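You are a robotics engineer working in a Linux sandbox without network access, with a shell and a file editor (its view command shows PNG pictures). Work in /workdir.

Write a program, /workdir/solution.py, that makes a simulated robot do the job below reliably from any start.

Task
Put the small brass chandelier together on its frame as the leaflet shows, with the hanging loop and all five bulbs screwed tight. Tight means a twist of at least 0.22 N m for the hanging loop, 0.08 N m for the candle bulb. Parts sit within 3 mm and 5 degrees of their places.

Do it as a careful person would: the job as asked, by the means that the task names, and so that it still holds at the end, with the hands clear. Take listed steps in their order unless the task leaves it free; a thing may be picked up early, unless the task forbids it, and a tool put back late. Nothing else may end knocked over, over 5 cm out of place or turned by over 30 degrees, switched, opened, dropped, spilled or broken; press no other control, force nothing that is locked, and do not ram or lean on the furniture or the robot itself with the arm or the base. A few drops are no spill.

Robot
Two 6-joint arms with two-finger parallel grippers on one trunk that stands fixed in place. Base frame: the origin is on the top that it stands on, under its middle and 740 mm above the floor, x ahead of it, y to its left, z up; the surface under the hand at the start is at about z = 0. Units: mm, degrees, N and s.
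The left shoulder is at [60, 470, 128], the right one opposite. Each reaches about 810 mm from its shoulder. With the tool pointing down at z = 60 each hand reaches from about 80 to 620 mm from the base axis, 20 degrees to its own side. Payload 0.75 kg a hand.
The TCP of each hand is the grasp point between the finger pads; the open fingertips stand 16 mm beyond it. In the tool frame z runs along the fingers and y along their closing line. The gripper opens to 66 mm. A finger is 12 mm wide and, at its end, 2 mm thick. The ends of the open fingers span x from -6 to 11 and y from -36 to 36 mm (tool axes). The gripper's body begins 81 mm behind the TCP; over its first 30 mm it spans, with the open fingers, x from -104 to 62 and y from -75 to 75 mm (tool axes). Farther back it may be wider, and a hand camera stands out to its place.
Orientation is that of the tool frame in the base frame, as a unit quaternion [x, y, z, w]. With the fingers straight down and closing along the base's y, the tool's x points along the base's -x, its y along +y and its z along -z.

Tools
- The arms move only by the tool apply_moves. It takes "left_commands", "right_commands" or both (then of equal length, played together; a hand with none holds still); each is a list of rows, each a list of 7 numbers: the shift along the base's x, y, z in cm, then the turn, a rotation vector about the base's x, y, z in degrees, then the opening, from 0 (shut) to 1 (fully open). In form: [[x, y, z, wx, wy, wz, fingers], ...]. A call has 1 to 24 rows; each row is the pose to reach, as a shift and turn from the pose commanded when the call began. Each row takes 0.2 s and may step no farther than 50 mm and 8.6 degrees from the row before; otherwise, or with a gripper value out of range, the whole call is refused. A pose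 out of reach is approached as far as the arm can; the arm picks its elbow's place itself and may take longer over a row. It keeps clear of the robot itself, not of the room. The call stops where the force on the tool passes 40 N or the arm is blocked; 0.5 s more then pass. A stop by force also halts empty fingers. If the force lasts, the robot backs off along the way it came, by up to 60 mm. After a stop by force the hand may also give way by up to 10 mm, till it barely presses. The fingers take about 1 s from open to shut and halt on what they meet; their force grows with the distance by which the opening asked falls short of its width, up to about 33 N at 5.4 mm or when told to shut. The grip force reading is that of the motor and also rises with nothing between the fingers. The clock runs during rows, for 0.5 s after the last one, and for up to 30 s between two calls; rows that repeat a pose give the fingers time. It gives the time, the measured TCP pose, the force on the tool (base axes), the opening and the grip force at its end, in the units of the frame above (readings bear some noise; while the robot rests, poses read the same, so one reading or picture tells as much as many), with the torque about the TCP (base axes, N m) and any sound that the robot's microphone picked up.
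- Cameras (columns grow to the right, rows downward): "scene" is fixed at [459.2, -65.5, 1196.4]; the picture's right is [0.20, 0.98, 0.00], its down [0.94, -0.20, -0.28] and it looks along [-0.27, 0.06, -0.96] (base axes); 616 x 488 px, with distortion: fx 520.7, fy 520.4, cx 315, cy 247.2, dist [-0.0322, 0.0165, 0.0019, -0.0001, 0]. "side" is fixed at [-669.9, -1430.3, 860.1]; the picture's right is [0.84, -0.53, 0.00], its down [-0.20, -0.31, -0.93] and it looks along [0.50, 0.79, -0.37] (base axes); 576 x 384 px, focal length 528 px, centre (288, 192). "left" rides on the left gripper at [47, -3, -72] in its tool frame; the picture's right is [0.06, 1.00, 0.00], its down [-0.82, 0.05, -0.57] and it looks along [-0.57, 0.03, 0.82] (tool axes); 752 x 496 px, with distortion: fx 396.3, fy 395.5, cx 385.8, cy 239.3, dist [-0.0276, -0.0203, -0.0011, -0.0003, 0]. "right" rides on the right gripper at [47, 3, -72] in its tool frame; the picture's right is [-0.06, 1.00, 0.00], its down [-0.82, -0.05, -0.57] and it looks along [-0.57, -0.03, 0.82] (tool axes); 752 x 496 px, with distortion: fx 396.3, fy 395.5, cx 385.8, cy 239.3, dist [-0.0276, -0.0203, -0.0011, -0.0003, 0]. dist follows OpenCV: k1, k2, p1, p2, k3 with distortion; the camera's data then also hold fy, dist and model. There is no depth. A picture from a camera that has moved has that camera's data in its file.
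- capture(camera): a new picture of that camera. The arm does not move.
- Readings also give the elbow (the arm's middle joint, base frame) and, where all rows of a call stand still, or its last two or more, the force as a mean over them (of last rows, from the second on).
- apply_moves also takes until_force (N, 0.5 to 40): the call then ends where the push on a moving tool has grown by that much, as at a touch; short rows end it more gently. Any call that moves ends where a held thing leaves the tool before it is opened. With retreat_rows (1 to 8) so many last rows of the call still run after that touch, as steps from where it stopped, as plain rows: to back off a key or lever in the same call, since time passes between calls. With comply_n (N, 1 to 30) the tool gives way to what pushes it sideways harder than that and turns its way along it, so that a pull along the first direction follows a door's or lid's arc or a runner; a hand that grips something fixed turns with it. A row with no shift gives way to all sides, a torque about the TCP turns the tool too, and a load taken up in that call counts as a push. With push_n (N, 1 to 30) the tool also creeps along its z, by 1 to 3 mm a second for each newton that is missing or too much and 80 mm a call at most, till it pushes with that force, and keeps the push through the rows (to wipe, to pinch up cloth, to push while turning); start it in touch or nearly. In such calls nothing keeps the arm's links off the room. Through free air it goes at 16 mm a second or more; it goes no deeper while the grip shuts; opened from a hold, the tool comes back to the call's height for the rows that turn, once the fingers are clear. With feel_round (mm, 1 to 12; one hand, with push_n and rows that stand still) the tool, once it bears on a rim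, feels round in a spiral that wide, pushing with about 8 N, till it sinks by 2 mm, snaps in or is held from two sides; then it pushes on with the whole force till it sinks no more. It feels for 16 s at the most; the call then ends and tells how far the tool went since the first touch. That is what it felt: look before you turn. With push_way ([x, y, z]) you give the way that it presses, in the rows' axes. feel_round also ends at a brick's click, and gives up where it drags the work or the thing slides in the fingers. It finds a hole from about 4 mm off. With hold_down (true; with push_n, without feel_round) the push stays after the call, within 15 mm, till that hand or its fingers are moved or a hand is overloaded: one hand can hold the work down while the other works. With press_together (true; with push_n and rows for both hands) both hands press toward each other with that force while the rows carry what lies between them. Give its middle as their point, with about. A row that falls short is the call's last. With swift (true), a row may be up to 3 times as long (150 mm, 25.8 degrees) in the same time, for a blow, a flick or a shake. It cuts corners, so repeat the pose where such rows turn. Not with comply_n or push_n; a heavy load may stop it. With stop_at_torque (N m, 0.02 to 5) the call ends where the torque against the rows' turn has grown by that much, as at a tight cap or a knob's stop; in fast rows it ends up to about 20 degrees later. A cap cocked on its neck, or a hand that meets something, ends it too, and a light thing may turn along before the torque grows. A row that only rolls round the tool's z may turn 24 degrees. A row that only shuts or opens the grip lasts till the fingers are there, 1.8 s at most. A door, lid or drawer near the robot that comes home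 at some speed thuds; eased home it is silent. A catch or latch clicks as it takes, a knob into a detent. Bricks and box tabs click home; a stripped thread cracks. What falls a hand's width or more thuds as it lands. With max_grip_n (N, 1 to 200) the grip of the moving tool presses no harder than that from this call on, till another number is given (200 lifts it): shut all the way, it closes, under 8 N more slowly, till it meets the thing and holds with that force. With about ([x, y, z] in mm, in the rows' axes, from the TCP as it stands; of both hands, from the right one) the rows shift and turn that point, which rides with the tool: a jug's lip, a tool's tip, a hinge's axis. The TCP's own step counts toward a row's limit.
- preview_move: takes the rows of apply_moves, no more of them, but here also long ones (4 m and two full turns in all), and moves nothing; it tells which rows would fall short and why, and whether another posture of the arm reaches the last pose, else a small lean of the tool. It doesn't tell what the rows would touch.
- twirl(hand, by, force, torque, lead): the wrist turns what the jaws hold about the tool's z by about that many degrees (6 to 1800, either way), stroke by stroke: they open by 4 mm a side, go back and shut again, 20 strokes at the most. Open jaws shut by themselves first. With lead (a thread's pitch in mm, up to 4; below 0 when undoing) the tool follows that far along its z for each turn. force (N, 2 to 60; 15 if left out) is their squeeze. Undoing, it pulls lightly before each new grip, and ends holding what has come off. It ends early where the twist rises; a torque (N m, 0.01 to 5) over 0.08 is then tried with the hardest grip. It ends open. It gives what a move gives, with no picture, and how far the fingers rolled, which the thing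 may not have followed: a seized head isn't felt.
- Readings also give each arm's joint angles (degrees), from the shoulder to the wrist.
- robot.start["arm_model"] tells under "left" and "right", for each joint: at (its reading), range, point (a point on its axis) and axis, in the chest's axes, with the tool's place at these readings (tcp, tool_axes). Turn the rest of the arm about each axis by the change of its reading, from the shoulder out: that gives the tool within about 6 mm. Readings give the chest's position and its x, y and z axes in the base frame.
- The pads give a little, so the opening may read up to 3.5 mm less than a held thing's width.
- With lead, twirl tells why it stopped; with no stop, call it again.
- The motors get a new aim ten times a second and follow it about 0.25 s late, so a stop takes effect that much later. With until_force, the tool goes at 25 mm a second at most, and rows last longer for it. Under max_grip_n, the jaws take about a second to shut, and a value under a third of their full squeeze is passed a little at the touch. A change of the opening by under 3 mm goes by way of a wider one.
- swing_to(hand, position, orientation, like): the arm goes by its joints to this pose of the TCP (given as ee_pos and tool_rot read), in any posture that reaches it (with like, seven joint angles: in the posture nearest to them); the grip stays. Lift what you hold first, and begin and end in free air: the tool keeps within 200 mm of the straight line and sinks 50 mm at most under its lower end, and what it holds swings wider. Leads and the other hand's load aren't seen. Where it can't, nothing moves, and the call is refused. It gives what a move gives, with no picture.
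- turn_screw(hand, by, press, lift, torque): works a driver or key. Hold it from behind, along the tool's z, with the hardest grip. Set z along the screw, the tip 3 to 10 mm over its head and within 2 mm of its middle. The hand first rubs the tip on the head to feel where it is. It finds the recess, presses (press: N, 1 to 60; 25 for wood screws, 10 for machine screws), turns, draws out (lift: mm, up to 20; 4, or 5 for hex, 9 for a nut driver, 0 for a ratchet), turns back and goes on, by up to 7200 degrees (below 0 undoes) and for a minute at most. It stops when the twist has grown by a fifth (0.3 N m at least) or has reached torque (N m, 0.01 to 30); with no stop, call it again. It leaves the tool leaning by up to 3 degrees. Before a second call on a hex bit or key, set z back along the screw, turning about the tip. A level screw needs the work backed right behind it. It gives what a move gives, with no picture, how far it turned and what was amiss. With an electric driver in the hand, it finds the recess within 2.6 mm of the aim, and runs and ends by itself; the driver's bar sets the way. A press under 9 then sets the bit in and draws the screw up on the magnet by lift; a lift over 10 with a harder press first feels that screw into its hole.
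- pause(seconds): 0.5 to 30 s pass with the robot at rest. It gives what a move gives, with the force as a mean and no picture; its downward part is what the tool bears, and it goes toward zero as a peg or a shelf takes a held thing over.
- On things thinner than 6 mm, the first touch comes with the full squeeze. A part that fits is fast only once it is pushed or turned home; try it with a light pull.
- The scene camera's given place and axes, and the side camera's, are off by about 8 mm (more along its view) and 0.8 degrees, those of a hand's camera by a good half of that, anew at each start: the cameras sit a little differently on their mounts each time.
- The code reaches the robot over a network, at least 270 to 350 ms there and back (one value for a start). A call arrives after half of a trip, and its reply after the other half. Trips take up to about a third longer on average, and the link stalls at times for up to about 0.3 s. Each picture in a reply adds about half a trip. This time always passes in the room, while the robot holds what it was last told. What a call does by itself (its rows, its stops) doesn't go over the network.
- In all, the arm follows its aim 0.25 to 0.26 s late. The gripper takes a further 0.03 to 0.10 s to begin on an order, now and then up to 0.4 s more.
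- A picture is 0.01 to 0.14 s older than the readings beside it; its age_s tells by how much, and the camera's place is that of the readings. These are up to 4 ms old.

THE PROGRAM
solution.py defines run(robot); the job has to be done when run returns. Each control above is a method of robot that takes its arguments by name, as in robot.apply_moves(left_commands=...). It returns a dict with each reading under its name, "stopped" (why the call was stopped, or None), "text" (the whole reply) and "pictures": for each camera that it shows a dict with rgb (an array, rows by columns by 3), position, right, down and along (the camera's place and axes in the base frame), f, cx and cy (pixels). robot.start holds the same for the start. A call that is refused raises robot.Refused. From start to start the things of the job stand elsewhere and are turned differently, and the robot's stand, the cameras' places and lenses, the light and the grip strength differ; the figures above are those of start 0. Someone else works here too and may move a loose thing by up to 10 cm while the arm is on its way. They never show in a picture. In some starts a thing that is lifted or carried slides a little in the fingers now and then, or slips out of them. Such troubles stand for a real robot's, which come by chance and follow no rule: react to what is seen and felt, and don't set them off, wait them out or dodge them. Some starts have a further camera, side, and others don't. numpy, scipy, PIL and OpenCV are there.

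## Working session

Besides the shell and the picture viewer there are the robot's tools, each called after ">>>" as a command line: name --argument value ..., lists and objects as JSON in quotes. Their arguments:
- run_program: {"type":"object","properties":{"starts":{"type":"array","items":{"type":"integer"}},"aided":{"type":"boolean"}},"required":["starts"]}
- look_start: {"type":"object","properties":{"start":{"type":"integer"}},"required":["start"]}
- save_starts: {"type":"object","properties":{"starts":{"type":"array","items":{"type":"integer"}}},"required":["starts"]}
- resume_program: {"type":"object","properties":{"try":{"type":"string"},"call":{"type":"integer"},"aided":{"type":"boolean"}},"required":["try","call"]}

Start 0 reads:
time: 0.0
left_ee_pos: [272.3, 95.7, 305.5]
left_tool_rot: [0.003, 1.0, 0.006, -0.004]
left_wrist_force: [0.5, 0.2, -1.1]
left_moment: [-0.03, 0.0, 0.01]
left_grip_width: 65.9
left_grasp_force: 0.0
left_joint angles: [60.4, 19.4, 0.0, 48.3, 0.0, 113.2, 60.1]
left_elbow: [136.7, 339.2, 388.9]
right_ee_pos: [263.9, -117.0, 305.4]
right_tool_rot: [-0.002, 1.0, -0.007, -0.003]
right_wrist_force: [0.0, -0.6, 0.2]
right_moment: [0.02, -0.04, -0.01]
right_grip_width: 66.1
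right_grasp_force: 0.1
right_joint angles: [60.0, 13.5, 0.0, 57.2, 0.0, 110.3, 59.7]
right_elbow: [123.1, -359.9, 405.7]
chest position: [0.0, -0.1, 128.0]
chest axes: [[1.0, 0.0, 0.0], [0.0, 1.0, 0.0], [0.0, 0.0, 1.0]]
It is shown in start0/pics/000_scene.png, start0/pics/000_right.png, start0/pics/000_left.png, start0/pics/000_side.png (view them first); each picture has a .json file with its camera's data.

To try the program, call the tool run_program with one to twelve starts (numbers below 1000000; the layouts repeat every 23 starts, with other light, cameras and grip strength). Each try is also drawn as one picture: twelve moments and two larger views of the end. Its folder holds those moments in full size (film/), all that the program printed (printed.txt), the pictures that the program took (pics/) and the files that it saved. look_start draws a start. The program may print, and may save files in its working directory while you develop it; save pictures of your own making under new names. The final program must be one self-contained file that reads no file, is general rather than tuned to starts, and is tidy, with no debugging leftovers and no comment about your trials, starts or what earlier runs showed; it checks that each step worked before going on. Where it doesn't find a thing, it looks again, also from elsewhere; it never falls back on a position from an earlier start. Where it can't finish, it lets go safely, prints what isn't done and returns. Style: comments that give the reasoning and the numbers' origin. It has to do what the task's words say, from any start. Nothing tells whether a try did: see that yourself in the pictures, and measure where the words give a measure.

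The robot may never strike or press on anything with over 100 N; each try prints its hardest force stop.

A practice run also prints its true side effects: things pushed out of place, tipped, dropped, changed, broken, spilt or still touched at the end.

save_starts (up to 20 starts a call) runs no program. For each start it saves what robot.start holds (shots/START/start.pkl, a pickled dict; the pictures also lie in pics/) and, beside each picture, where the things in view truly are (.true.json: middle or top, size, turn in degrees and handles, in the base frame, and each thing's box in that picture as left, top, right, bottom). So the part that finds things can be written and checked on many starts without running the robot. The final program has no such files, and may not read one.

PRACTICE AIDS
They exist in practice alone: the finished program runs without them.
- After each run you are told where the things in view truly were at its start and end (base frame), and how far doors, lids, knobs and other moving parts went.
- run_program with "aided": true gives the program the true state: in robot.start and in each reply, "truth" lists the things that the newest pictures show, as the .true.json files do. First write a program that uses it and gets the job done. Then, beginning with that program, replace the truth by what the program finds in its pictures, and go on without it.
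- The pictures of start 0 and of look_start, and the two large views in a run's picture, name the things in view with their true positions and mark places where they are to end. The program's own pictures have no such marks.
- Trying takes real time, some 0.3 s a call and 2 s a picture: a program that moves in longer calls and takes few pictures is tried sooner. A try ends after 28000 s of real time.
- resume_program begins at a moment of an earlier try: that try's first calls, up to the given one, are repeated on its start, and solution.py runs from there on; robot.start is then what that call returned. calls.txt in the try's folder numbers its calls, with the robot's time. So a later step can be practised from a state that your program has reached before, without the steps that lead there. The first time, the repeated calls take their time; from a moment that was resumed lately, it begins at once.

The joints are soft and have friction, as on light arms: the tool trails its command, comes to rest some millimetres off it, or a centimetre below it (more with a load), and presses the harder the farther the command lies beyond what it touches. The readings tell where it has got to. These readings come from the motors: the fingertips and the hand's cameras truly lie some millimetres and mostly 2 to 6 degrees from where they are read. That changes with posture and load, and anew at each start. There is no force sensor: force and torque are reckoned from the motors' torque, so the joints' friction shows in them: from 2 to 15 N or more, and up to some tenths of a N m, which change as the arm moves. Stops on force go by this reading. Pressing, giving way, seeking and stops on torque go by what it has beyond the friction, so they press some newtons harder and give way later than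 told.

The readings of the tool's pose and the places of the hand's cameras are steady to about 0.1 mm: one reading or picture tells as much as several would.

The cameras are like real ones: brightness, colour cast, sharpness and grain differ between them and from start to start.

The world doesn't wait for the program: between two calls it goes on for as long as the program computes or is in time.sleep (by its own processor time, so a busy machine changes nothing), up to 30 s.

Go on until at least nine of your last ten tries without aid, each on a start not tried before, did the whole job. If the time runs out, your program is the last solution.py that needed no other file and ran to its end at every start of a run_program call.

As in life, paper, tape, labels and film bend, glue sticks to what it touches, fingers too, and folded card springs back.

```bash
cd /workdir; ls -laR . | head -60; nproc; free -g; python3 -c "import cv2, scipy, numpy; print(cv2.__version__, scipy.__version__, numpy.__version__)"
```

```text
.:
total 16
drwxr-xr-x  4 agent agent 4096 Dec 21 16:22 .
drwxr-xr-x 22 root  root  4096 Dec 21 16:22 ..
drwxr-xr-x  2 agent agent 4096 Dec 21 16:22 pics
drwxr-xr-x  3 agent agent 4096 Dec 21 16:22 start0

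./pics:
total 8
drwxr-xr-x 2 agent agent 4096 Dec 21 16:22 .
drwxr-xr-x 4 agent agent 4096 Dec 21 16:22 ..

./start0:
total 12
drwxr-xr-x 3 agent agent 4096 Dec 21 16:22 .
drwxr-xr-x 4 agent agent 4096 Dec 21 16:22 ..
drwxr-xr-x 2 agent agent 4096 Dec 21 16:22 pics

./start0/pics:
total 1524
drwxr-xr-x 2 agent agent   4096 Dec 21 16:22 .
drwxr-xr-x 3 agent agent   4096 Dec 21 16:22 ..
-rw-r--r-- 1 agent agent    275 Jan  1  1970 000_left.json
-rw-r--r-- 1 agent agent 413485 Jan  1  1970 000_left.png
-rw-r--r-- 1 agent agent    279 Jan  1  1970 000_right.json
-rw-r--r-- 1 agent agent 444221 Jan  1  1970 000_right.png
-rw-r--r-- 1 agent agent    274 Jan  1  1970 000_scene.json
-rw-r--r-- 1 agent agent 377155 Jan  1  1970 000_scene.png
-rw-r--r-- 1 agent agent    197 Jan  1  1970 000_side.json
-rw-r--r-- 1 agent agent 291058 Jan  1  1970 000_side.png
2
               total        used        free      shared  buff/cache   available
Mem:               3           0           3           0           0           3
Swap:              0           0           0
4.12.0 1.16.1 2.3.5
```

View /workdir/start0/pics/000_scene.png

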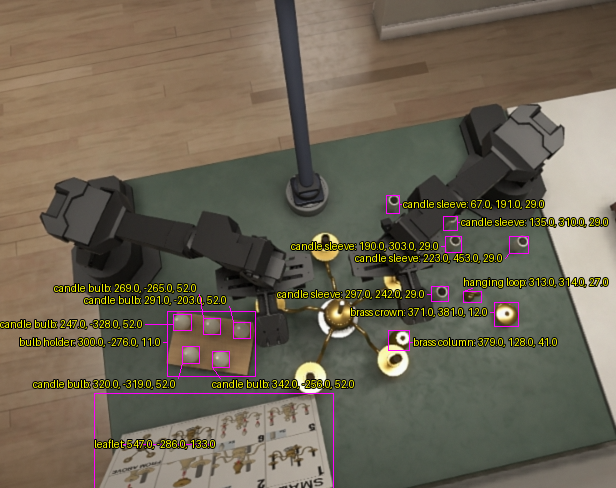

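View /workdir/start0/pics/000_right.png

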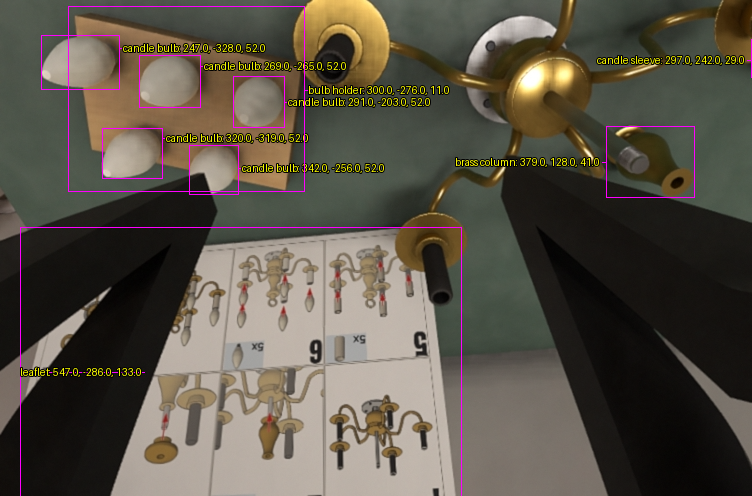

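View /workdir/start0/pics/000_left.png

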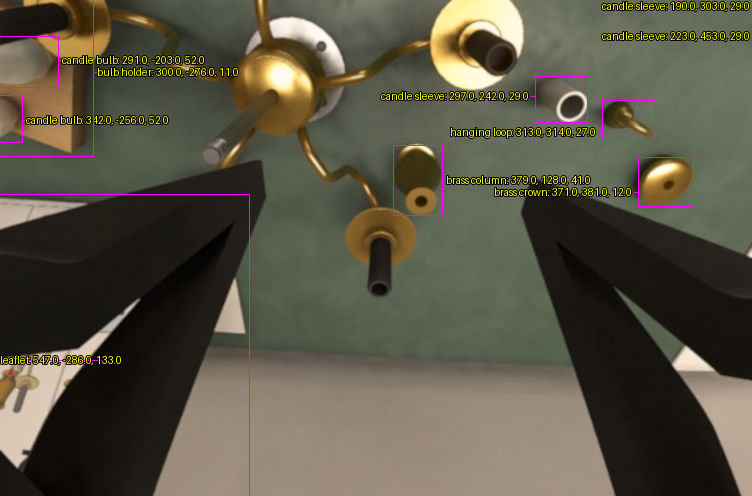

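View /workdir/start0/pics/000_side.png

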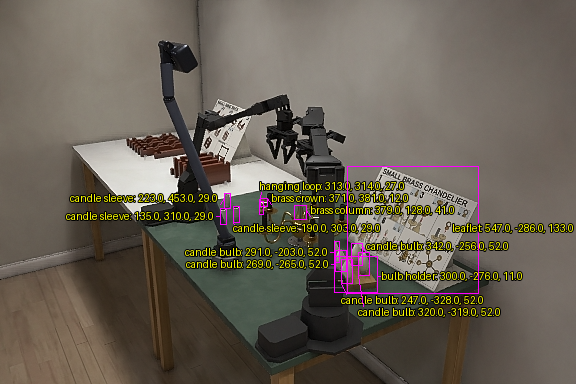

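>>> save_starts --starts '[0,1,2,3,4,5,6,7,8,9,10,11]'

```text
shots/0: start.pkl, pics/000_scene.true.json, pics/000_right.true.json, pics/000_left.true.json, pics/000_side.true.json
shots/1: start.pkl, pics/000_scene.true.json, pics/000_right.true.json, pics/000_left.true.json, pics/000_side.true.json
shots/2: start.pkl, pics/000_scene.true.json, pics/000_right.true.json, pics/000_left.true.json, pics/000_side.true.json
shots/3: start.pkl, pics/000_scene.true.json, pics/000_right.true.json, pics/000_left.true.json, pics/000_side.true.json
shots/4: start.pkl, pics/000_scene.true.json, pics/000_right.true.json, pics/000_left.true.json, pics/000_side.true.json
shots/5: start.pkl, pics/000_scene.true.json, pics/000_right.true.json, pics/000_left.true.json, pics/000_side.true.json
shots/6: start.pkl, pics/000_scene.true.json, pics/000_right.true.json, pics/000_left.true.json, pics/000_side.true.json
shots/7: start.pkl, pics/000_scene.true.json, pics/000_right.true.json, pics/000_left.true.json, pics/000_side.true.json
shots/8: start.pkl, pics/000_scene.true.json, pics/000_right.true.json, pics/000_left.true.json, pics/000_side.true.json
shots/9: start.pkl, pics/000_scene.true.json, pics/000_right.true.json, pics/000_left.true.json, pics/000_side.true.json
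shots/10: start.pkl, pics/000_scene.true.json, pics/000_right.true.json, pics/000_left.true.json, pics/000_side.true.json
shots/11: start.pkl, pics/000_scene.true.json, pics/000_right.true.json, pics/000_left.true.json, pics/000_side.true.json
```

```bash
cd /workdir; cat start0/pics/*.json; ls -R shots | head -40
```

```text
{"position": [225.9, 93.8, 376.8], "right": [-0.0545, 0.9984, 0.0136], "down": [0.8214, 0.0371, 0.5691], "along": [0.5677, 0.0422, -0.8221], "f": 396.3, "cx": 385.8, "cy": 239.3, "fy": 395.5, "dist": [-0.0276, -0.0203, -0.0011, -0.0003, 0], "model": "radial", "age_s": 0.052}{"position": [217.1, -113.3, 377.6], "right": [0.0555, 0.9983, -0.0141], "down": [0.8214, -0.0377, 0.5691], "along": [0.5677, -0.0431, -0.8222], "f": 396.3, "cx": 385.8, "cy": 239.3, "fy": 395.5, "dist": [-0.0276, -0.0203, -0.0011, -0.0003, 0], "model": "radial", "age_s": 0.035}{"position": [459.2, -65.5, 1196.4], "right": [0.2032, 0.9791, 0.0], "down": [0.9409, -0.1953, -0.2769], "along": [-0.2711, 0.0563, -0.9609], "f": 520.7, "cx": 315.0, "cy": 247.2, "fy": 520.4, "dist": [-0.0322, 0.0165, 0.0019, -0.0001, 0], "model": "radial", "age_s": 0.019}{"position": [-669.9, -1430.3, 860.1], "right": [0.845, -0.5347, 0.0], "down": [-0.1958, -0.3095, -0.9305], "along": [0.4976, 0.7863, -0.3663], "f": 527.5, "cx": 288.0, "cy": 192.0, "age_s": 0.052}shots:
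0
1
10
11
2
3
4
5
6
7
8
9

shots/0:
pics
start.pkl

shots/0/pics:
000_left.json
000_left.png
000_left.true.json
000_right.json
000_right.png
000_right.true.json
000_scene.json
000_scene.png
000_scene.true.json
000_side.json
000_side.png
000_side.true.json

shots/1:
pics
start.pkl

shots/1/pics:
000_left.json
000_left.png
000_left.true.json
```

```bash
cd /workdir; cat shots/0/pics/000_scene.true.json; echo; python3 -c "
import pickle
d=pickle.load(open('shots/0/start.pkl','rb'))
for k,v in d.items():
    if k=='pictures':
        for c,p in v.items():
            print(c,{a:(b.shape if a=='rgb' else b) for a,b in p.items()})
    else: print(k,repr(v))
"
```

```text
{"time_s": 0.0, "things": [{"name": "brass column", "centre": [379.0, 128.0, 41.0], "size": [47.0, 47.0, 82.0], "yaw": -98.0, "tilt": 0, "foot_top_z": [0.0, 82.0], "box": [388, 330, 409, 350]}, {"name": "brass crown", "centre": [371.0, 381.0, 12.0], "size": [54.0, 54.0, 24.0], "yaw": -87.0, "tilt": 0, "foot_top_z": [0.0, 24.0], "box": [494, 302, 518, 326]}, {"name": "candle sleeve", "centre": [223.0, 453.0, 29.0], "size": [24.0, 24.0, 57.0], "yaw": -75.0, "tilt": 0, "foot_top_z": [0.0, 57.0], "box": [509, 236, 528, 253]}, {"name": "candle sleeve", "centre": [67.0, 191.0, 29.0], "size": [24.0, 24.0, 57.0], "yaw": -119.0, "tilt": 0, "foot_top_z": [0.0, 57.0], "box": [386, 195, 399, 213]}, {"name": "candle sleeve", "centre": [190.0, 303.0, 29.0], "size": [24.0, 24.0, 57.0], "yaw": -53.0, "tilt": 0, "foot_top_z": [0.0, 57.0], "box": [445, 236, 461, 252]}, {"name": "candle sleeve", "centre": [135.0, 310.0, 29.0], "size": [24.0, 24.0, 57.0], "yaw": -106.0, "tilt": 0, "foot_top_z": [0.0, 57.0], "box": [443, 216, 457, 230]}, {"name": "candle sleeve", "centre": [297.0, 242.0, 29.0], "size": [24.0, 24.0, 57.0], "yaw":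 -117.0, "tilt": 0, "foot_top_z": [0.0, 57.0], "box": [431, 286, 448, 301]}, {"name": "hanging loop", "centre": [313.0, 314.0, 27.0], "size": [40.0, 27.0, 54.0], "yaw": -109.0, "tilt": 0, "foot_top_z": [0.0, 54.0], "box": [463, 291, 481, 302]}, {"name": "candle bulb", "centre": [291.0, -203.0, 52.0], "size": [34.0, 34.0, 88.0], "yaw": -110.0, "tilt": 0, "foot_top_z": [8.0, 96.0], "box": [233, 322, 250, 338]}, {"name": "candle bulb", "centre": [269.0, -265.0, 52.0], "size": [34.0, 34.0, 88.0], "yaw": -110.0, "tilt": 0, "foot_top_z": [8.0, 96.0], "box": [203, 318, 220, 334]}, {"name": "candle bulb", "centre": [247.0, -328.0, 52.0], "size": [34.0, 34.0, 88.0], "yaw": -110.0, "tilt": 0, "foot_top_z": [8.0, 96.0], "box": [173, 314, 191, 330]}, {"name": "candle bulb", "centre": [342.0, -256.0, 52.0], "size": [34.0, 34.0, 88.0], "yaw": -110.0, "tilt": 0, "foot_top_z": [8.0, 96.0], "box": [212, 351, 229, 367]}, {"name": "candle bulb", "centre": [320.0, -319.0, 52.0], "size": [34.0, 34.0, 88.0], "yaw": -110.0, "tilt": 0, "foot_top_z": [8.0, 96.0], "box": [182, 346, 199, 363]}, {"name": "bulb holder", "centre": [300.0, -276.0, 11.0], "size": [180.0, 115.0, 22.0], "yaw": -110.0, "tilt": 0, "foot_top_z": [0.0, 22.0], "box": [167, 311, 255, 376]}, {"name": "leaflet", "centre": [547.0, -286.0, 133.0], "size": [420.0, 193.0, 265.0], "yaw": -90.0, "tilt": 0, "foot_top_z": [0.0, 265.0], "box": [94, 393, 333, 500]}]}
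stopped None
text 'time: 0.0\nleft_ee_pos: [272.3, 95.7, 305.5]\nleft_tool_rot: [0.003, 1.0, 0.006, -0.004]\nleft_wrist_force: [0.5, 0.2, -1.1]\nleft_moment: [-0.03, 0.0, 0.01]\nleft_grip_width: 65.9\nleft_grasp_force: 0.0\nleft_joint angles: [60.4, 19.4, 0.0, 48.3, 0.0, 113.2, 60.1]\nleft_elbow: [136.7, 339.2, 388.9]\nright_ee_pos: [263.9, -117.0, 305.4]\nright_tool_rot: [-0.002, 1.0, -0.007, -0.003]\nright_wrist_force: [0.0, -0.6, 0.2]\nright_moment: [0.02, -0.04, -0.01]\nright_grip_width: 66.1\nright_grasp_force: 0.1\nright_joint angles: [60.0, 13.5, 0.0, 57.2, 0.0, 110.3, 59.7]\nright_elbow: [123.1, -359.9, 405.7]\nchest position: [0.0, -0.1, 128.0]\nchest axes: [[1.0, 0.0, 0.0], [0.0, 1.0, 0.0], [0.0, 0.0, 1.0]]'
time 0.0
left_ee_pos [272.3, 95.7, 305.5]
left_tool_rot [0.003, 1.0, 0.006, -0.004]
left_wrist_force [0.5, 0.2, -1.1]
left_moment [-0.03, 0.0, 0.01]
left_grip_width 65.9
left_grasp_force 0.0
left_joint angles [60.4, 19.4, 0.0, 48.3, 0.0, 113.2, 60.1]
left_elbow [136.7, 339.2, 388.9]
right_ee_pos [263.9, -117.0, 305.4]
right_tool_rot [-0.002, 1.0, -0.007, -0.003]
right_wrist_force [0.0, -0.6, 0.2]
right_moment [0.02, -0.04, -0.01]
right_grip_width 66.1
right_grasp_force 0.1
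right_joint angles [60.0, 13.5, 0.0, 57.2, 0.0, 110.3, 59.7]
right_elbow [123.1, -359.9, 405.7]
chest position [0.0, -0.1, 128.0]
chest axes [[1.0, 0.0, 0.0], [0.0, 1.0, 0.0], [0.0, 0.0, 1.0]]
scene {'position': array([ 459.2,  -65.5, 1196.4]), 'right': array([0.2032, 0.9791, 0.    ]), 'down': array([ 0.9409, -0.1953, -0.2769]), 'along': array([-0.2711,  0.0563, -0.9609]), 'f': 520.7, 'cx': 315.0, 'cy': 247.2, 'fy': 520.4, 'dist': array([-0.0322,  0.0165,  0.0019, -0.0001,  0.    ]), 'model': 'radial', 'age_s': 0.019, 'rgb': (488, 616, 3)}
right {'position': array([ 217.1, -113.3,  377.6]), 'right': array([ 0.0555,  0.9983, -0.0141]), 'down': array([ 0.8214, -0.0377,  0.5691]), 'along': array([ 0.5677, -0.0431, -0.8222]), 'f': 396.3, 'cx': 385.8, 'cy': 239.3, 'fy': 395.5, 'dist': array([-0.0276, -0.0203, -0.0011, -0.0003,  0.    ]), 'model': 'radial', 'age_s': 0.035, 'rgb': (496, 752, 3)}
left {'position': array([225.9,  93.8, 376.8]), 'right': array([-0.0545,  0.9984,  0.0136]), 'down': array([0.8214, 0.0371, 0.5691]), 'along': array([ 0.5677,  0.0422, -0.8221]), 'f': 396.3, 'cx': 385.8, 'cy': 239.3, 'fy': 395.5, 'dist': array([-0.0276, -0.0203, -0.0011, -0.0003,  0.    ]), 'model': 'radial', 'age_s': 0.052, 'rgb': (496, 752, 3)}
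side {'position': array([ -669.9, -1430.3,   860.1]), 'right': array([ 0.845 , -0.5347,  0.    ]), 'down': array([-0.1958, -0.3095, -0.9305]), 'along': array([ 0.4976,  0.7863, -0.3663]), 'f': 527.5, 'cx': 288.0, 'cy': 192.0, 'age_s': 0.052, 'rgb': (384, 576, 3)}
arm_model {'left': {'at': [60.41, 19.36, 0.0, 48.34, 0.04, 113.17, 60.08], 'range': [[-175.0, 175.0], [-104.0, 70.0], [0.0, 0.0], [2.0, 178.0], [-175.0, 175.0], [-105.0, 126.0], [-175.0, 175.0]], 'point': [[60.0, 470.0, -48.0], [60.0, 470.0, 0.0], [60.0, 470.0, 0.0], [136.9, 334.7, 263.3], [228.2, 173.7, 339.2], [273.9, 93.3, 377.1], [273.1, 94.6, 272.4]], 'axis': [[0.0, 0.0, -1.0], [0.8696, 0.4938, 0.0], [0.0, 0.0, 0.0], [0.8696, 0.4938, 0.0], [-0.4569, 0.8046, -0.3794], [0.8697, 0.4935, -0.0007], [0.0081, -0.013, 0.9999]], 'slides': [False, False, False, False, False, False, False], 'tcp': [272.4, 95.9, 177.4], 'tool_axes': [[-1.0, 0.0053, 0.0074], [0.0054, 0.9999, 0.013], [-0.0073, 0.013, -0.9999]]}, 'right': {'at': [59.99, 13.47, 0.0, 57.17, 0.01, 110.29, 59.72], 'range': [[-175.0, 175.0], [-104.0, 70.0], [0.0, 0.0], [2.0, 178.0], [-175.0, 175.0], [-105.0, 126.0], [-175.0, 175.0]], 'point': [[60.0, -470.0, -48.0], [60.0, -470.0, 0.0], [60.0, -470.0, 0.0], [123.9, -359.4, 277.9], [218.3, -196.0, 344.2], [265.5, -114.3, 377.4], [264.6, -115.7, 272.7]], 'axis': [[0.0, 0.0, 1.0], [-0.8659, 0.5001, 0.0], [0.0, 0.0, 0.0], [-0.8659, 0.5001, 0.0], [0.4718, 0.817, 0.3316], [-0.866, 0.5001, 0.0002], [-0.0082, -0.0139, -0.9999]], 'slides': [False, False, False, False, False, False, False], 'tcp': [263.9, -117.0, 177.7], 'tool_axes': [[-1.0, -0.0039, 0.0075], [-0.004, 0.9999, -0.0139], [-0.0074, -0.0139, -0.9999]]}}
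```

>>> save_starts --starts '[12,13,14,15,16,17,18,19,20,21,22]'

```text
shots/12: start.pkl, pics/000_scene.true.json, pics/000_right.true.json, pics/000_left.true.json, pics/000_side.true.json
shots/13: start.pkl, pics/000_scene.true.json, pics/000_right.true.json, pics/000_left.true.json, pics/000_side.true.json
shots/14: start.pkl, pics/000_scene.true.json, pics/000_right.true.json, pics/000_left.true.json, pics/000_side.true.json
shots/15: start.pkl, pics/000_scene.true.json, pics/000_right.true.json, pics/000_left.true.json, pics/000_side.true.json
shots/16: start.pkl, pics/000_scene.true.json, pics/000_right.true.json, pics/000_left.true.json, pics/000_side.true.json
shots/17: start.pkl, pics/000_scene.true.json, pics/000_right.true.json, pics/000_left.true.json, pics/000_side.true.json
shots/18: start.pkl, pics/000_scene.true.json, pics/000_right.true.json, pics/000_left.true.json, pics/000_side.true.json
shots/19: start.pkl, pics/000_scene.true.json, pics/000_right.true.json, pics/000_left.true.json, pics/000_side.true.json
shots/20: start.pkl, pics/000_scene.true.json, pics/000_right.true.json, pics/000_left.true.json, pics/000_side.true.json
shots/21: start.pkl, pics/000_scene.true.json, pics/000_right.true.json, pics/000_left.true.json, pics/000_side.true.json
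shots/22: start.pkl, pics/000_scene.true.json, pics/000_right.true.json, pics/000_left.true.json, pics/000_side.true.json
```

```bash
cd /workdir; mkdir -p w; cat > w/mont.py <<'E'
import sys, cv2, numpy as np
def mont(files, out, cols=3, scale=1.0, labels=None):
    ims=[cv2.imread(f) if isinstance(f,str) else f for f in files]
    ims=[cv2.resize(i,None,fx=scale,fy=scale,interpolation=cv2.INTER_AREA if scale<1 else cv2.INTER_CUBIC) for i in ims]
    h=max(i.shape[0] for i in ims); w=max(i.shape[1] for i in ims)
    rows=(len(ims)+cols-1)//cols
    M=np.zeros((rows*h,cols*w,3),np.uint8)
    for k,i in enumerate(ims):
        r,c=divmod(k,cols)
        M[r*h:r*h+i.shape[0],c*w:c*w+i.shape[1]]=i
        t=labels[k] if labels else (files[k][-28:] if isinstance(files[k],str) else str(k))
        cv2.putText(M,t,(c*w+3,r*h+14),0,0.45,(0,255,255),1)
    cv2.imwrite(out,M)
if __name__=='__main__':
    mont(sys.argv[4:],sys.argv[1],int(sys.argv[2]),float(sys.argv[3]))
E
python3 w/mont.py w/a.png 3 1 shots/{0,1,2,3,4,5,6,7,8}/pics/000_scene.png
python3 - <<'E'
import json
for s in range(23):
    T={}
    for c in ['scene','left','right','side']:
        try: t=json.load(open(f'/workdir/shots/{s}/pics/000_{c}.true.json'))['things']
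        except: continue
        for x in t: T[(x['name'],tuple(x['centre']))]=x
    print(s)
    names=sorted(set(k[0] for k in T))
    for n in names:
        L=[v for k,v in T.items() if k[0]==n]
        print('   ',n,L[0]['size'],[(int(v['centre'][0]),int(v['centre'][1])) for v in L], L[0]['yaw'], L[0]['foot_top_z'])
E
```

```text
0
    brass column [47.0, 47.0, 82.0] [(379, 128)] -98.0 [0.0, 82.0]
    brass crown [54.0, 54.0, 24.0] [(371, 381)] -87.0 [0.0, 24.0]
    bulb holder [180.0, 115.0, 22.0] [(300, -276)] -110.0 [0.0, 22.0]
    candle bulb [34.0, 34.0, 88.0] [(291, -203), (269, -265), (247, -328), (342, -256), (320, -319)] -110.0 [8.0, 96.0]
    candle sleeve [24.0, 24.0, 57.0] [(223, 453), (67, 191), (190, 303), (135, 310), (297, 242)] -75.0 [0.0, 57.0]
    hanging loop [40.0, 27.0, 54.0] [(313, 314)] -109.0 [0.0, 54.0]
    leaflet [420.0, 193.0, 265.0] [(547, -286)] -90.0 [0.0, 265.0]
1
    brass column [47.0, 47.0, 82.0] [(258, 202)] -100.0 [0.0, 82.0]
    brass crown [54.0, 54.0, 24.0] [(455, 323)] -89.0 [0.0, 24.0]
    bulb holder [180.0, 115.0, 22.0] [(350, -179)] -86.0 [0.0, 22.0]
    candle bulb [34.0, 34.0, 88.0] [(313, -115), (317, -181), (322, -247), (381, -143), (385, -209)] -86.0 [8.0, 96.0]
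    candle sleeve [24.0, 24.0, 57.0] [(127, 283), (142, 363), (115, 170), (357, 235), (352, 323)] -127.0 [0.0, 57.0]
    hanging loop [40.0, 27.0, 54.0] [(280, 337)] -90.0 [0.0, 54.0]
    leaflet [420.0, 193.0, 265.0] [(541, -263)] -92.0 [0.0, 265.0]
2
    brass column [47.0, 47.0, 82.0] [(420, 221)] -114.0 [0.0, 82.0]
    brass crown [54.0, 54.0, 24.0] [(333, 336)] -95.0 [0.0, 24.0]
    bulb holder [180.0, 115.0, 22.0] [(118, -200)] -80.0 [0.0, 22.0]
    candle bulb [34.0, 34.0, 88.0] [(74, -140), (86, -205), (97, -270), (145, -161), (156, -226)] -80.0 [8.0, 96.0]
    candle sleeve [24.0, 24.0, 57.0] [(124, 280), (110, 231), (186, 273), (324, 270), (255, 297)] -120.0 [0.0, 57.0]
    hanging loop [40.0, 27.0, 54.0] [(187, 468)] -93.0 [0.0, 54.0]
    leaflet [420.0, 193.0, 265.0] [(526, -257)] -96.0 [0.0, 265.0]
3
    brass column [47.0, 47.0, 82.0] [(322, 169)] -76.0 [0.0, 82.0]
    brass crown [54.0, 54.0, 24.0] [(413, 252)] -84.0 [0.0, 24.0]
    bulb holder [180.0, 115.0, 22.0] [(327, -228)] -100.0 [0.0, 22.0]
    candle bulb [34.0, 34.0, 88.0] [(306, -157), (295, -222), (283, -287), (365, -201), (354, -266)] -100.0 [8.0, 96.0]
    candle sleeve [24.0, 24.0, 57.0] [(248, 440), (106, 275), (87, 135), (316, 333), (228, 238)] -61.0 [0.0, 57.0]
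    hanging loop [40.0, 27.0, 54.0] [(305, 461)] -60.0 [0.0, 54.0]
    leaflet [420.0, 193.0, 265.0] [(541, -288)] -87.0 [0.0, 265.0]
4
    brass column [47.0, 47.0, 82.0] [(395, 188)] -64.0 [0.0, 82.0]
    brass crown [54.0, 54.0, 24.0] [(332, 353)] -105.0 [0.0, 24.0]
    bulb holder [180.0, 115.0, 22.0] [(255, -275)] -97.0 [0.0, 22.0]
    candle bulb [34.0, 34.0, 88.0] [(230, -206), (222, -271), (214, -337), (292, -247), (284, -312)] -97.0 [8.0, 96.0]
    candle sleeve [24.0, 24.0, 57.0] [(201, 436), (57, 282), (205, 167), (229, 338), (316, 216)] -111.0 [0.0, 57.0]
    hanging loop [40.0, 27.0, 54.0] [(328, 472)] -129.0 [0.0, 54.0]
    leaflet [420.0, 193.0, 265.0] [(525, -285)] -97.0 [0.0, 265.0]
5
    brass column [47.0, 47.0, 82.0] [(308, 208)] -65.0 [0.0, 82.0]
    brass crown [54.0, 54.0, 24.0] [(356, 307)] -108.0 [0.0, 24.0]
    bulb holder [180.0, 115.0, 22.0] [(308, -303)] -74.0 [0.0, 22.0]
    candle bulb [34.0, 34.0, 88.0] [(258, -249), (276, -313), (295, -376), (331, -263), (349, -326)] -74.0 [8.0, 96.0]
    candle sleeve [24.0, 24.0, 57.0] [(46, 299), (123, 260), (295, 133), (156, 363), (188, 198)] -58.0 [0.0, 57.0]
    hanging loop [40.0, 27.0, 54.0] [(231, 441)] -80.0 [0.0, 54.0]
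    leaflet [420.0, 193.0, 265.0] [(536, -262)] -98.0 [0.0, 265.0]
6
    brass column [47.0, 47.0, 82.0] [(202, 152)] -110.0 [0.0, 82.0]
    brass crown [54.0, 54.0, 24.0] [(256, 229)] -87.0 [0.0, 24.0]
    bulb holder [180.0, 115.0, 22.0] [(256, -328)] -84.0 [0.0, 22.0]
    candle bulb [34.0, 34.0, 88.0] [(216, -266), (223, -331), (230, -397), (285, -291), (292, -357)] -84.0 [8.0, 96.0]
    candle sleeve [24.0, 24.0, 57.0] [(127, 339), (191, 328), (61, 198), (342, 375), (145, 242)] -66.0 [0.0, 57.0]
    hanging loop [40.0, 27.0, 54.0] [(382, 305)] -54.0 [0.0, 54.0]
    leaflet [420.0, 193.0, 265.0] [(513, -296)] -89.0 [0.0, 265.0]
7
    brass column [47.0, 47.0, 82.0] [(239, 231)] -96.0 [0.0, 82.0]
    brass crown [54.0, 54.0, 24.0] [(324, 252)] -70.0 [0.0, 24.0]
    bulb holder [180.0, 115.0, 22.0] [(215, -233)] -94.0 [0.0, 22.0]
    candle bulb [34.0, 34.0, 88.0] [(186, -165), (182, -231), (178, -296), (250, -202), (246, -268)] -94.0 [8.0, 96.0]
    candle sleeve [24.0, 24.0, 57.0] [(57, 260), (285, 398), (175, 207), (233, 368), (158, 296)] -63.0 [0.0, 57.0]
    hanging loop [40.0, 27.0, 54.0] [(433, 312)] -72.0 [0.0, 54.0]
    leaflet [420.0, 193.0, 265.0] [(436, -280)] -78.0 [0.0, 265.0]
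8
    brass column [47.0, 47.0, 82.0] [(384, 223)] -85.0 [0.0, 82.0]
    brass crown [54.0, 54.0, 24.0] [(366, 348)] -79.0 [0.0, 24.0]
    bulb holder [180.0, 115.0, 22.0] [(164, -242)] -122.0 [0.0, 22.0]
    candle bulb [34.0, 34.0, 88.0] [(172, -168), (136, -224), (101, -280), (210, -232), (174, -287)] -122.0 [8.0, 96.0]
    candle sleeve [24.0, 24.0, 57.0] [(95, 312), (69, 230), (51, 187), (142, 240), (318, 282)] -120.0 [0.0, 57.0]
    hanging loop [40.0, 27.0, 54.0] [(255, 425)] -109.0 [0.0, 54.0]
    leaflet [420.0, 193.0, 265.0] [(546, -247)] -86.0 [0.0, 265.0]
9
    brass column [47.0, 47.0, 82.0] [(260, 141)] -56.0 [0.0, 82.0]
    brass crown [54.0, 54.0, 24.0] [(473, 241)] -74.0 [0.0, 24.0]
    bulb holder [180.0, 115.0, 22.0] [(307, -246)] -121.0 [0.0, 22.0]
    candle bulb [34.0, 34.0, 88.0] [(313, -173), (279, -229), (245, -285), (352, -235), (318, -291)] -121.0 [8.0, 96.0]
    candle sleeve [24.0, 24.0, 57.0] [(213, 428), (132, 328), (167, 205), (215, 321), (207, 269)] -86.0 [0.0, 57.0]
    hanging loop [40.0, 27.0, 54.0] [(266, 457)] -84.0 [0.0, 54.0]
    leaflet [420.0, 193.0, 265.0] [(563, -288)] -89.0 [0.0, 265.0]
10
    brass column [47.0, 47.0, 82.0] [(393, 228)] -53.0 [0.0, 82.0]
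    brass crown [54.0, 54.0, 24.0] [(361, 346)] -125.0 [0.0, 24.0]
    bulb holder [180.0, 115.0, 22.0] [(315, -262)] -82.0 [0.0, 22.0]
    candle bulb [34.0, 34.0, 88.0] [(273, -202), (282, -267), (292, -332), (343, -225), (352, -290)] -82.0 [8.0, 96.0]
    candle sleeve [24.0, 24.0, 57.0] [(124, 324), (200, 215), (190, 150), (142, 267), (276, 231)] -56.0 [0.0, 57.0]
    hanging loop [40.0, 27.0, 54.0] [(363, 468)] -99.0 [0.0, 54.0]
    leaflet [420.0, 193.0, 265.0] [(547, -251)] -91.0 [0.0, 265.0]
11
    brass column [47.0, 47.0, 82.0] [(383, 213)] -98.0 [0.0, 82.0]
    brass crown [54.0, 54.0, 24.0] [(344, 333)] -121.0 [0.0, 24.0]
    bulb holder [180.0, 115.0, 22.0] [(279, -281)] -72.0 [0.0, 22.0]
    candle bulb [34.0, 34.0, 88.0] [(228, -228), (248, -290), (268, -353), (301, -239), (321, -302)] -72.0 [8.0, 96.0]
    candle sleeve [24.0, 24.0, 57.0] [(266, 444), (238, 233), (169, 294), (233, 353), (300, 202)] -78.0 [0.0, 57.0]
    hanging loop [40.0, 27.0, 54.0] [(330, 418)] -111.0 [0.0, 54.0]
    leaflet [420.0, 193.0, 265.0] [(517, -238)] -98.0 [0.0, 265.0]
12
    brass column [47.0, 47.0, 82.0] [(355, 242)] -99.0 [0.0, 82.0]
    brass crown [54.0, 54.0, 24.0] [(470, 293)] -80.0 [0.0, 24.0]
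    bulb holder [180.0, 115.0, 22.0] [(366, -346)] -52.0 [0.0, 22.0]
    candle bulb [34.0, 34.0, 88.0] [(299, -314), (340, -366), (381, -418), (371, -299), (412, -351)] -52.0 [8.0, 96.0]
    candle sleeve [24.0, 24.0, 57.0] [(184, 364), (132, 306), (240, 322), (189, 293), (285, 224)] 120.0 [0.0, 57.0]
    hanging loop [40.0, 27.0, 54.0] [(336, 340)] -76.0 [0.0, 54.0]
    leaflet [420.0, 193.0, 265.0] [(594, -196)] -91.0 [0.0, 265.0]
13
    brass column [47.0, 47.0, 82.0] [(399, 141)] -53.0 [0.0, 82.0]
    brass crown [54.0, 54.0, 24.0] [(357, 280)] -100.0 [0.0, 24.0]
    bulb holder [180.0, 115.0, 22.0] [(190, -255)] -65.0 [0.0, 22.0]
    candle bulb [34.0, 34.0, 88.0] [(133, -209), (160, -269), (187, -329), (206, -212), (234, -272)] -65.0 [8.0, 96.0]
    candle sleeve [24.0, 24.0, 57.0] [(114, 285), (281, 336), (286, 234), (186, 282), (156, 203)] -108.0 [0.0, 57.0]
    hanging loop [40.0, 27.0, 54.0] [(401, 438)] -85.0 [0.0, 54.0]
    leaflet [420.0, 193.0, 265.0] [(481, -244)] -99.0 [0.0, 265.0]
14
    brass column [47.0, 47.0, 82.0] [(410, 265)] -107.0 [0.0, 82.0]
    brass crown [54.0, 54.0, 24.0] [(377, 369)] -84.0 [0.0, 24.0]
    bulb holder [180.0, 115.0, 22.0] [(295, -288)] -117.0 [0.0, 22.0]
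    candle bulb [34.0, 34.0, 88.0] [(295, -214), (265, -273), (235, -332), (339, -273), (309, -332)] -117.0 [8.0, 96.0]
    candle sleeve [24.0, 24.0, 57.0] [(89, 329), (58, 274), (210, 189), (233, 350), (271, 223)] -114.0 [0.0, 57.0]
    hanging loop [40.0, 27.0, 54.0] [(311, 449)] -124.0 [0.0, 54.0]
    leaflet [420.0, 193.0, 265.0] [(547, -206)] -87.0 [0.0, 265.0]
15
    brass column [47.0, 47.0, 82.0] [(253, 203)] -89.0 [0.0, 82.0]
    brass crown [54.0, 54.0, 24.0] [(362, 287)] -102.0 [0.0, 24.0]
    candle bulb [34.0, 34.0, 88.0] [(65, -173), (94, -232), (124, -291), (139, -173), (168, -232)] -64.0 [8.0, 96.0]
    candle sleeve [24.0, 24.0, 57.0] [(38, 347), (77, 209), (306, 134), (246, 362), (294, 306)] -53.0 [0.0, 57.0]
    hanging loop [40.0, 27.0, 54.0] [(249, 420)] -76.0 [0.0, 54.0]
    leaflet [420.0, 193.0, 265.0] [(457, -236)] -77.0 [0.0, 265.0]
16
    brass column [47.0, 47.0, 82.0] [(384, 239)] -107.0 [0.0, 82.0]
    brass crown [54.0, 54.0, 24.0] [(407, 341)] -63.0 [0.0, 24.0]
    bulb holder [180.0, 115.0, 22.0] [(272, -303)] -126.0 [0.0, 22.0]
    candle bulb [34.0, 34.0, 88.0] [(285, -230), (246, -283), (207, -337), (318, -296), (279, -349)] -126.0 [8.0, 96.0]
    candle sleeve [24.0, 24.0, 57.0] [(81, 313), (103, 265), (219, 217), (310, 270), (330, 333)] -112.0 [0.0, 57.0]
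    hanging loop [40.0, 27.0, 54.0] [(328, 435)] -92.0 [0.0, 54.0]
    leaflet [420.0, 193.0, 265.0] [(525, -234)] -99.0 [0.0, 265.0]
17
    brass column [47.0, 47.0, 82.0] [(236, 203)] -99.0 [0.0, 82.0]
    brass crown [54.0, 54.0, 24.0] [(316, 345)] -57.0 [0.0, 24.0]
    bulb holder [180.0, 115.0, 22.0] [(215, -267)] -71.0 [0.0, 22.0]
    candle bulb [34.0, 34.0, 88.0] [(162, -215), (184, -277), (205, -340), (235, -225), (257, -287)] -71.0 [8.0, 96.0]
    candle sleeve [24.0, 24.0, 57.0] [(64, 335), (150, 313), (62, 166), (164, 384), (143, 195)] -71.0 [0.0, 57.0]
    hanging loop [40.0, 27.0, 54.0] [(253, 431)] -98.0 [0.0, 54.0]
    leaflet [420.0, 193.0, 265.0] [(476, -222)] -109.0 [0.0, 265.0]
18
    brass column [47.0, 47.0, 82.0] [(401, 170)] -67.0 [0.0, 82.0]
    brass crown [54.0, 54.0, 24.0] [(411, 323)] -106.0 [0.0, 24.0]
    bulb holder [180.0, 115.0, 22.0] [(273, -257)] -67.0 [0.0, 22.0]
    candle bulb [34.0, 34.0, 88.0] [(216, -210), (242, -271), (269, -331), (290, -214), (316, -275)] -67.0 [8.0, 96.0]
    candle sleeve [24.0, 24.0, 57.0] [(35, 270), (156, 207), (259, 240), (155, 307), (266, 300)] -66.0 [0.0, 57.0]
    hanging loop [40.0, 27.0, 54.0] [(233, 472)] -59.0 [0.0, 54.0]
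    leaflet [420.0, 193.0, 265.0] [(513, -288)] -92.0 [0.0, 265.0]
19
    brass column [47.0, 47.0, 82.0] [(375, 201)] -126.0 [0.0, 82.0]
    brass crown [54.0, 54.0, 24.0] [(425, 351)] -54.0 [0.0, 24.0]
    bulb holder [180.0, 115.0, 22.0] [(277, -295)] -58.0 [0.0, 22.0]
    candle bulb [34.0, 34.0, 88.0] [(214, -256), (249, -312), (283, -368), (288, -249), (322, -306)] -58.0 [8.0, 96.0]
    candle sleeve [24.0, 24.0, 57.0] [(123, 243), (43, 252), (186, 295), (145, 347), (179, 173)] 110.0 [-5.0, 29.0]
    hanging loop [40.0, 27.0, 54.0] [(354, 463)] -61.0 [0.0, 54.0]
    leaflet [420.0, 193.0, 265.0] [(552, -263)] -89.0 [0.0, 265.0]
20
    brass column [47.0, 47.0, 82.0] [(364, 227)] -69.0 [0.0, 82.0]
    brass crown [54.0, 54.0, 24.0] [(382, 383)] -69.0 [0.0, 24.0]
    bulb holder [180.0, 115.0, 22.0] [(186, -230)] -128.0 [0.0, 22.0]
    candle bulb [34.0, 34.0, 88.0] [(201, -158), (160, -210), (119, -262), (232, -225), (191, -277)] -128.0 [8.0, 96.0]
    candle sleeve [24.0, 24.0, 57.0] [(119, 358), (252, 226), (76, 144), (188, 349), (198, 287)] -71.0 [0.0, 57.0]
    hanging loop [40.0, 27.0, 54.0] [(231, 438)] -51.0 [0.0, 54.0]
    leaflet [420.0, 193.0, 265.0] [(536, -259)] -98.0 [0.0, 265.0]
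21
    brass column [47.0, 47.0, 82.0] [(345, 213)] -54.0 [0.0, 82.0]
    brass crown [54.0, 54.0, 24.0] [(379, 370)] -100.0 [0.0, 24.0]
    bulb holder [180.0, 115.0, 22.0] [(350, -243)] -96.0 [0.0, 22.0]
    candle bulb [34.0, 34.0, 88.0] [(324, -174), (317, -240), (311, -305), (386, -214), (380, -279)] -96.0 [8.0, 96.0]
    candle sleeve [24.0, 24.0, 57.0] [(185, 413), (84, 314), (85, 224), (152, 282), (324, 289)] -75.0 [0.0, 57.0]
    hanging loop [40.0, 27.0, 54.0] [(247, 447)] -82.0 [0.0, 54.0]
    leaflet [420.0, 193.0, 265.0] [(557, -287)] -88.0 [0.0, 265.0]
22
    brass column [47.0, 47.0, 82.0] [(357, 156)] -77.0 [0.0, 82.0]
    brass crown [54.0, 54.0, 24.0] [(461, 263)] -66.0 [0.0, 24.0]
    bulb holder [180.0, 115.0, 22.0] [(220, -218)] -59.0 [0.0, 22.0]
    candle bulb [34.0, 34.0, 88.0] [(158, -178), (192, -235), (225, -292), (231, -173), (265, -230)] -59.0 [8.0, 96.0]
    candle sleeve [24.0, 24.0, 57.0] [(110, 333), (105, 228), (50, 195), (302, 350), (315, 291)] -64.0 [0.0, 57.0]
    hanging loop [40.0, 27.0, 54.0] [(277, 430)] -116.0 [0.0, 54.0]
    leaflet [420.0, 193.0, 265.0] [(487, -187)] -107.0 [0.0, 265.0]
```

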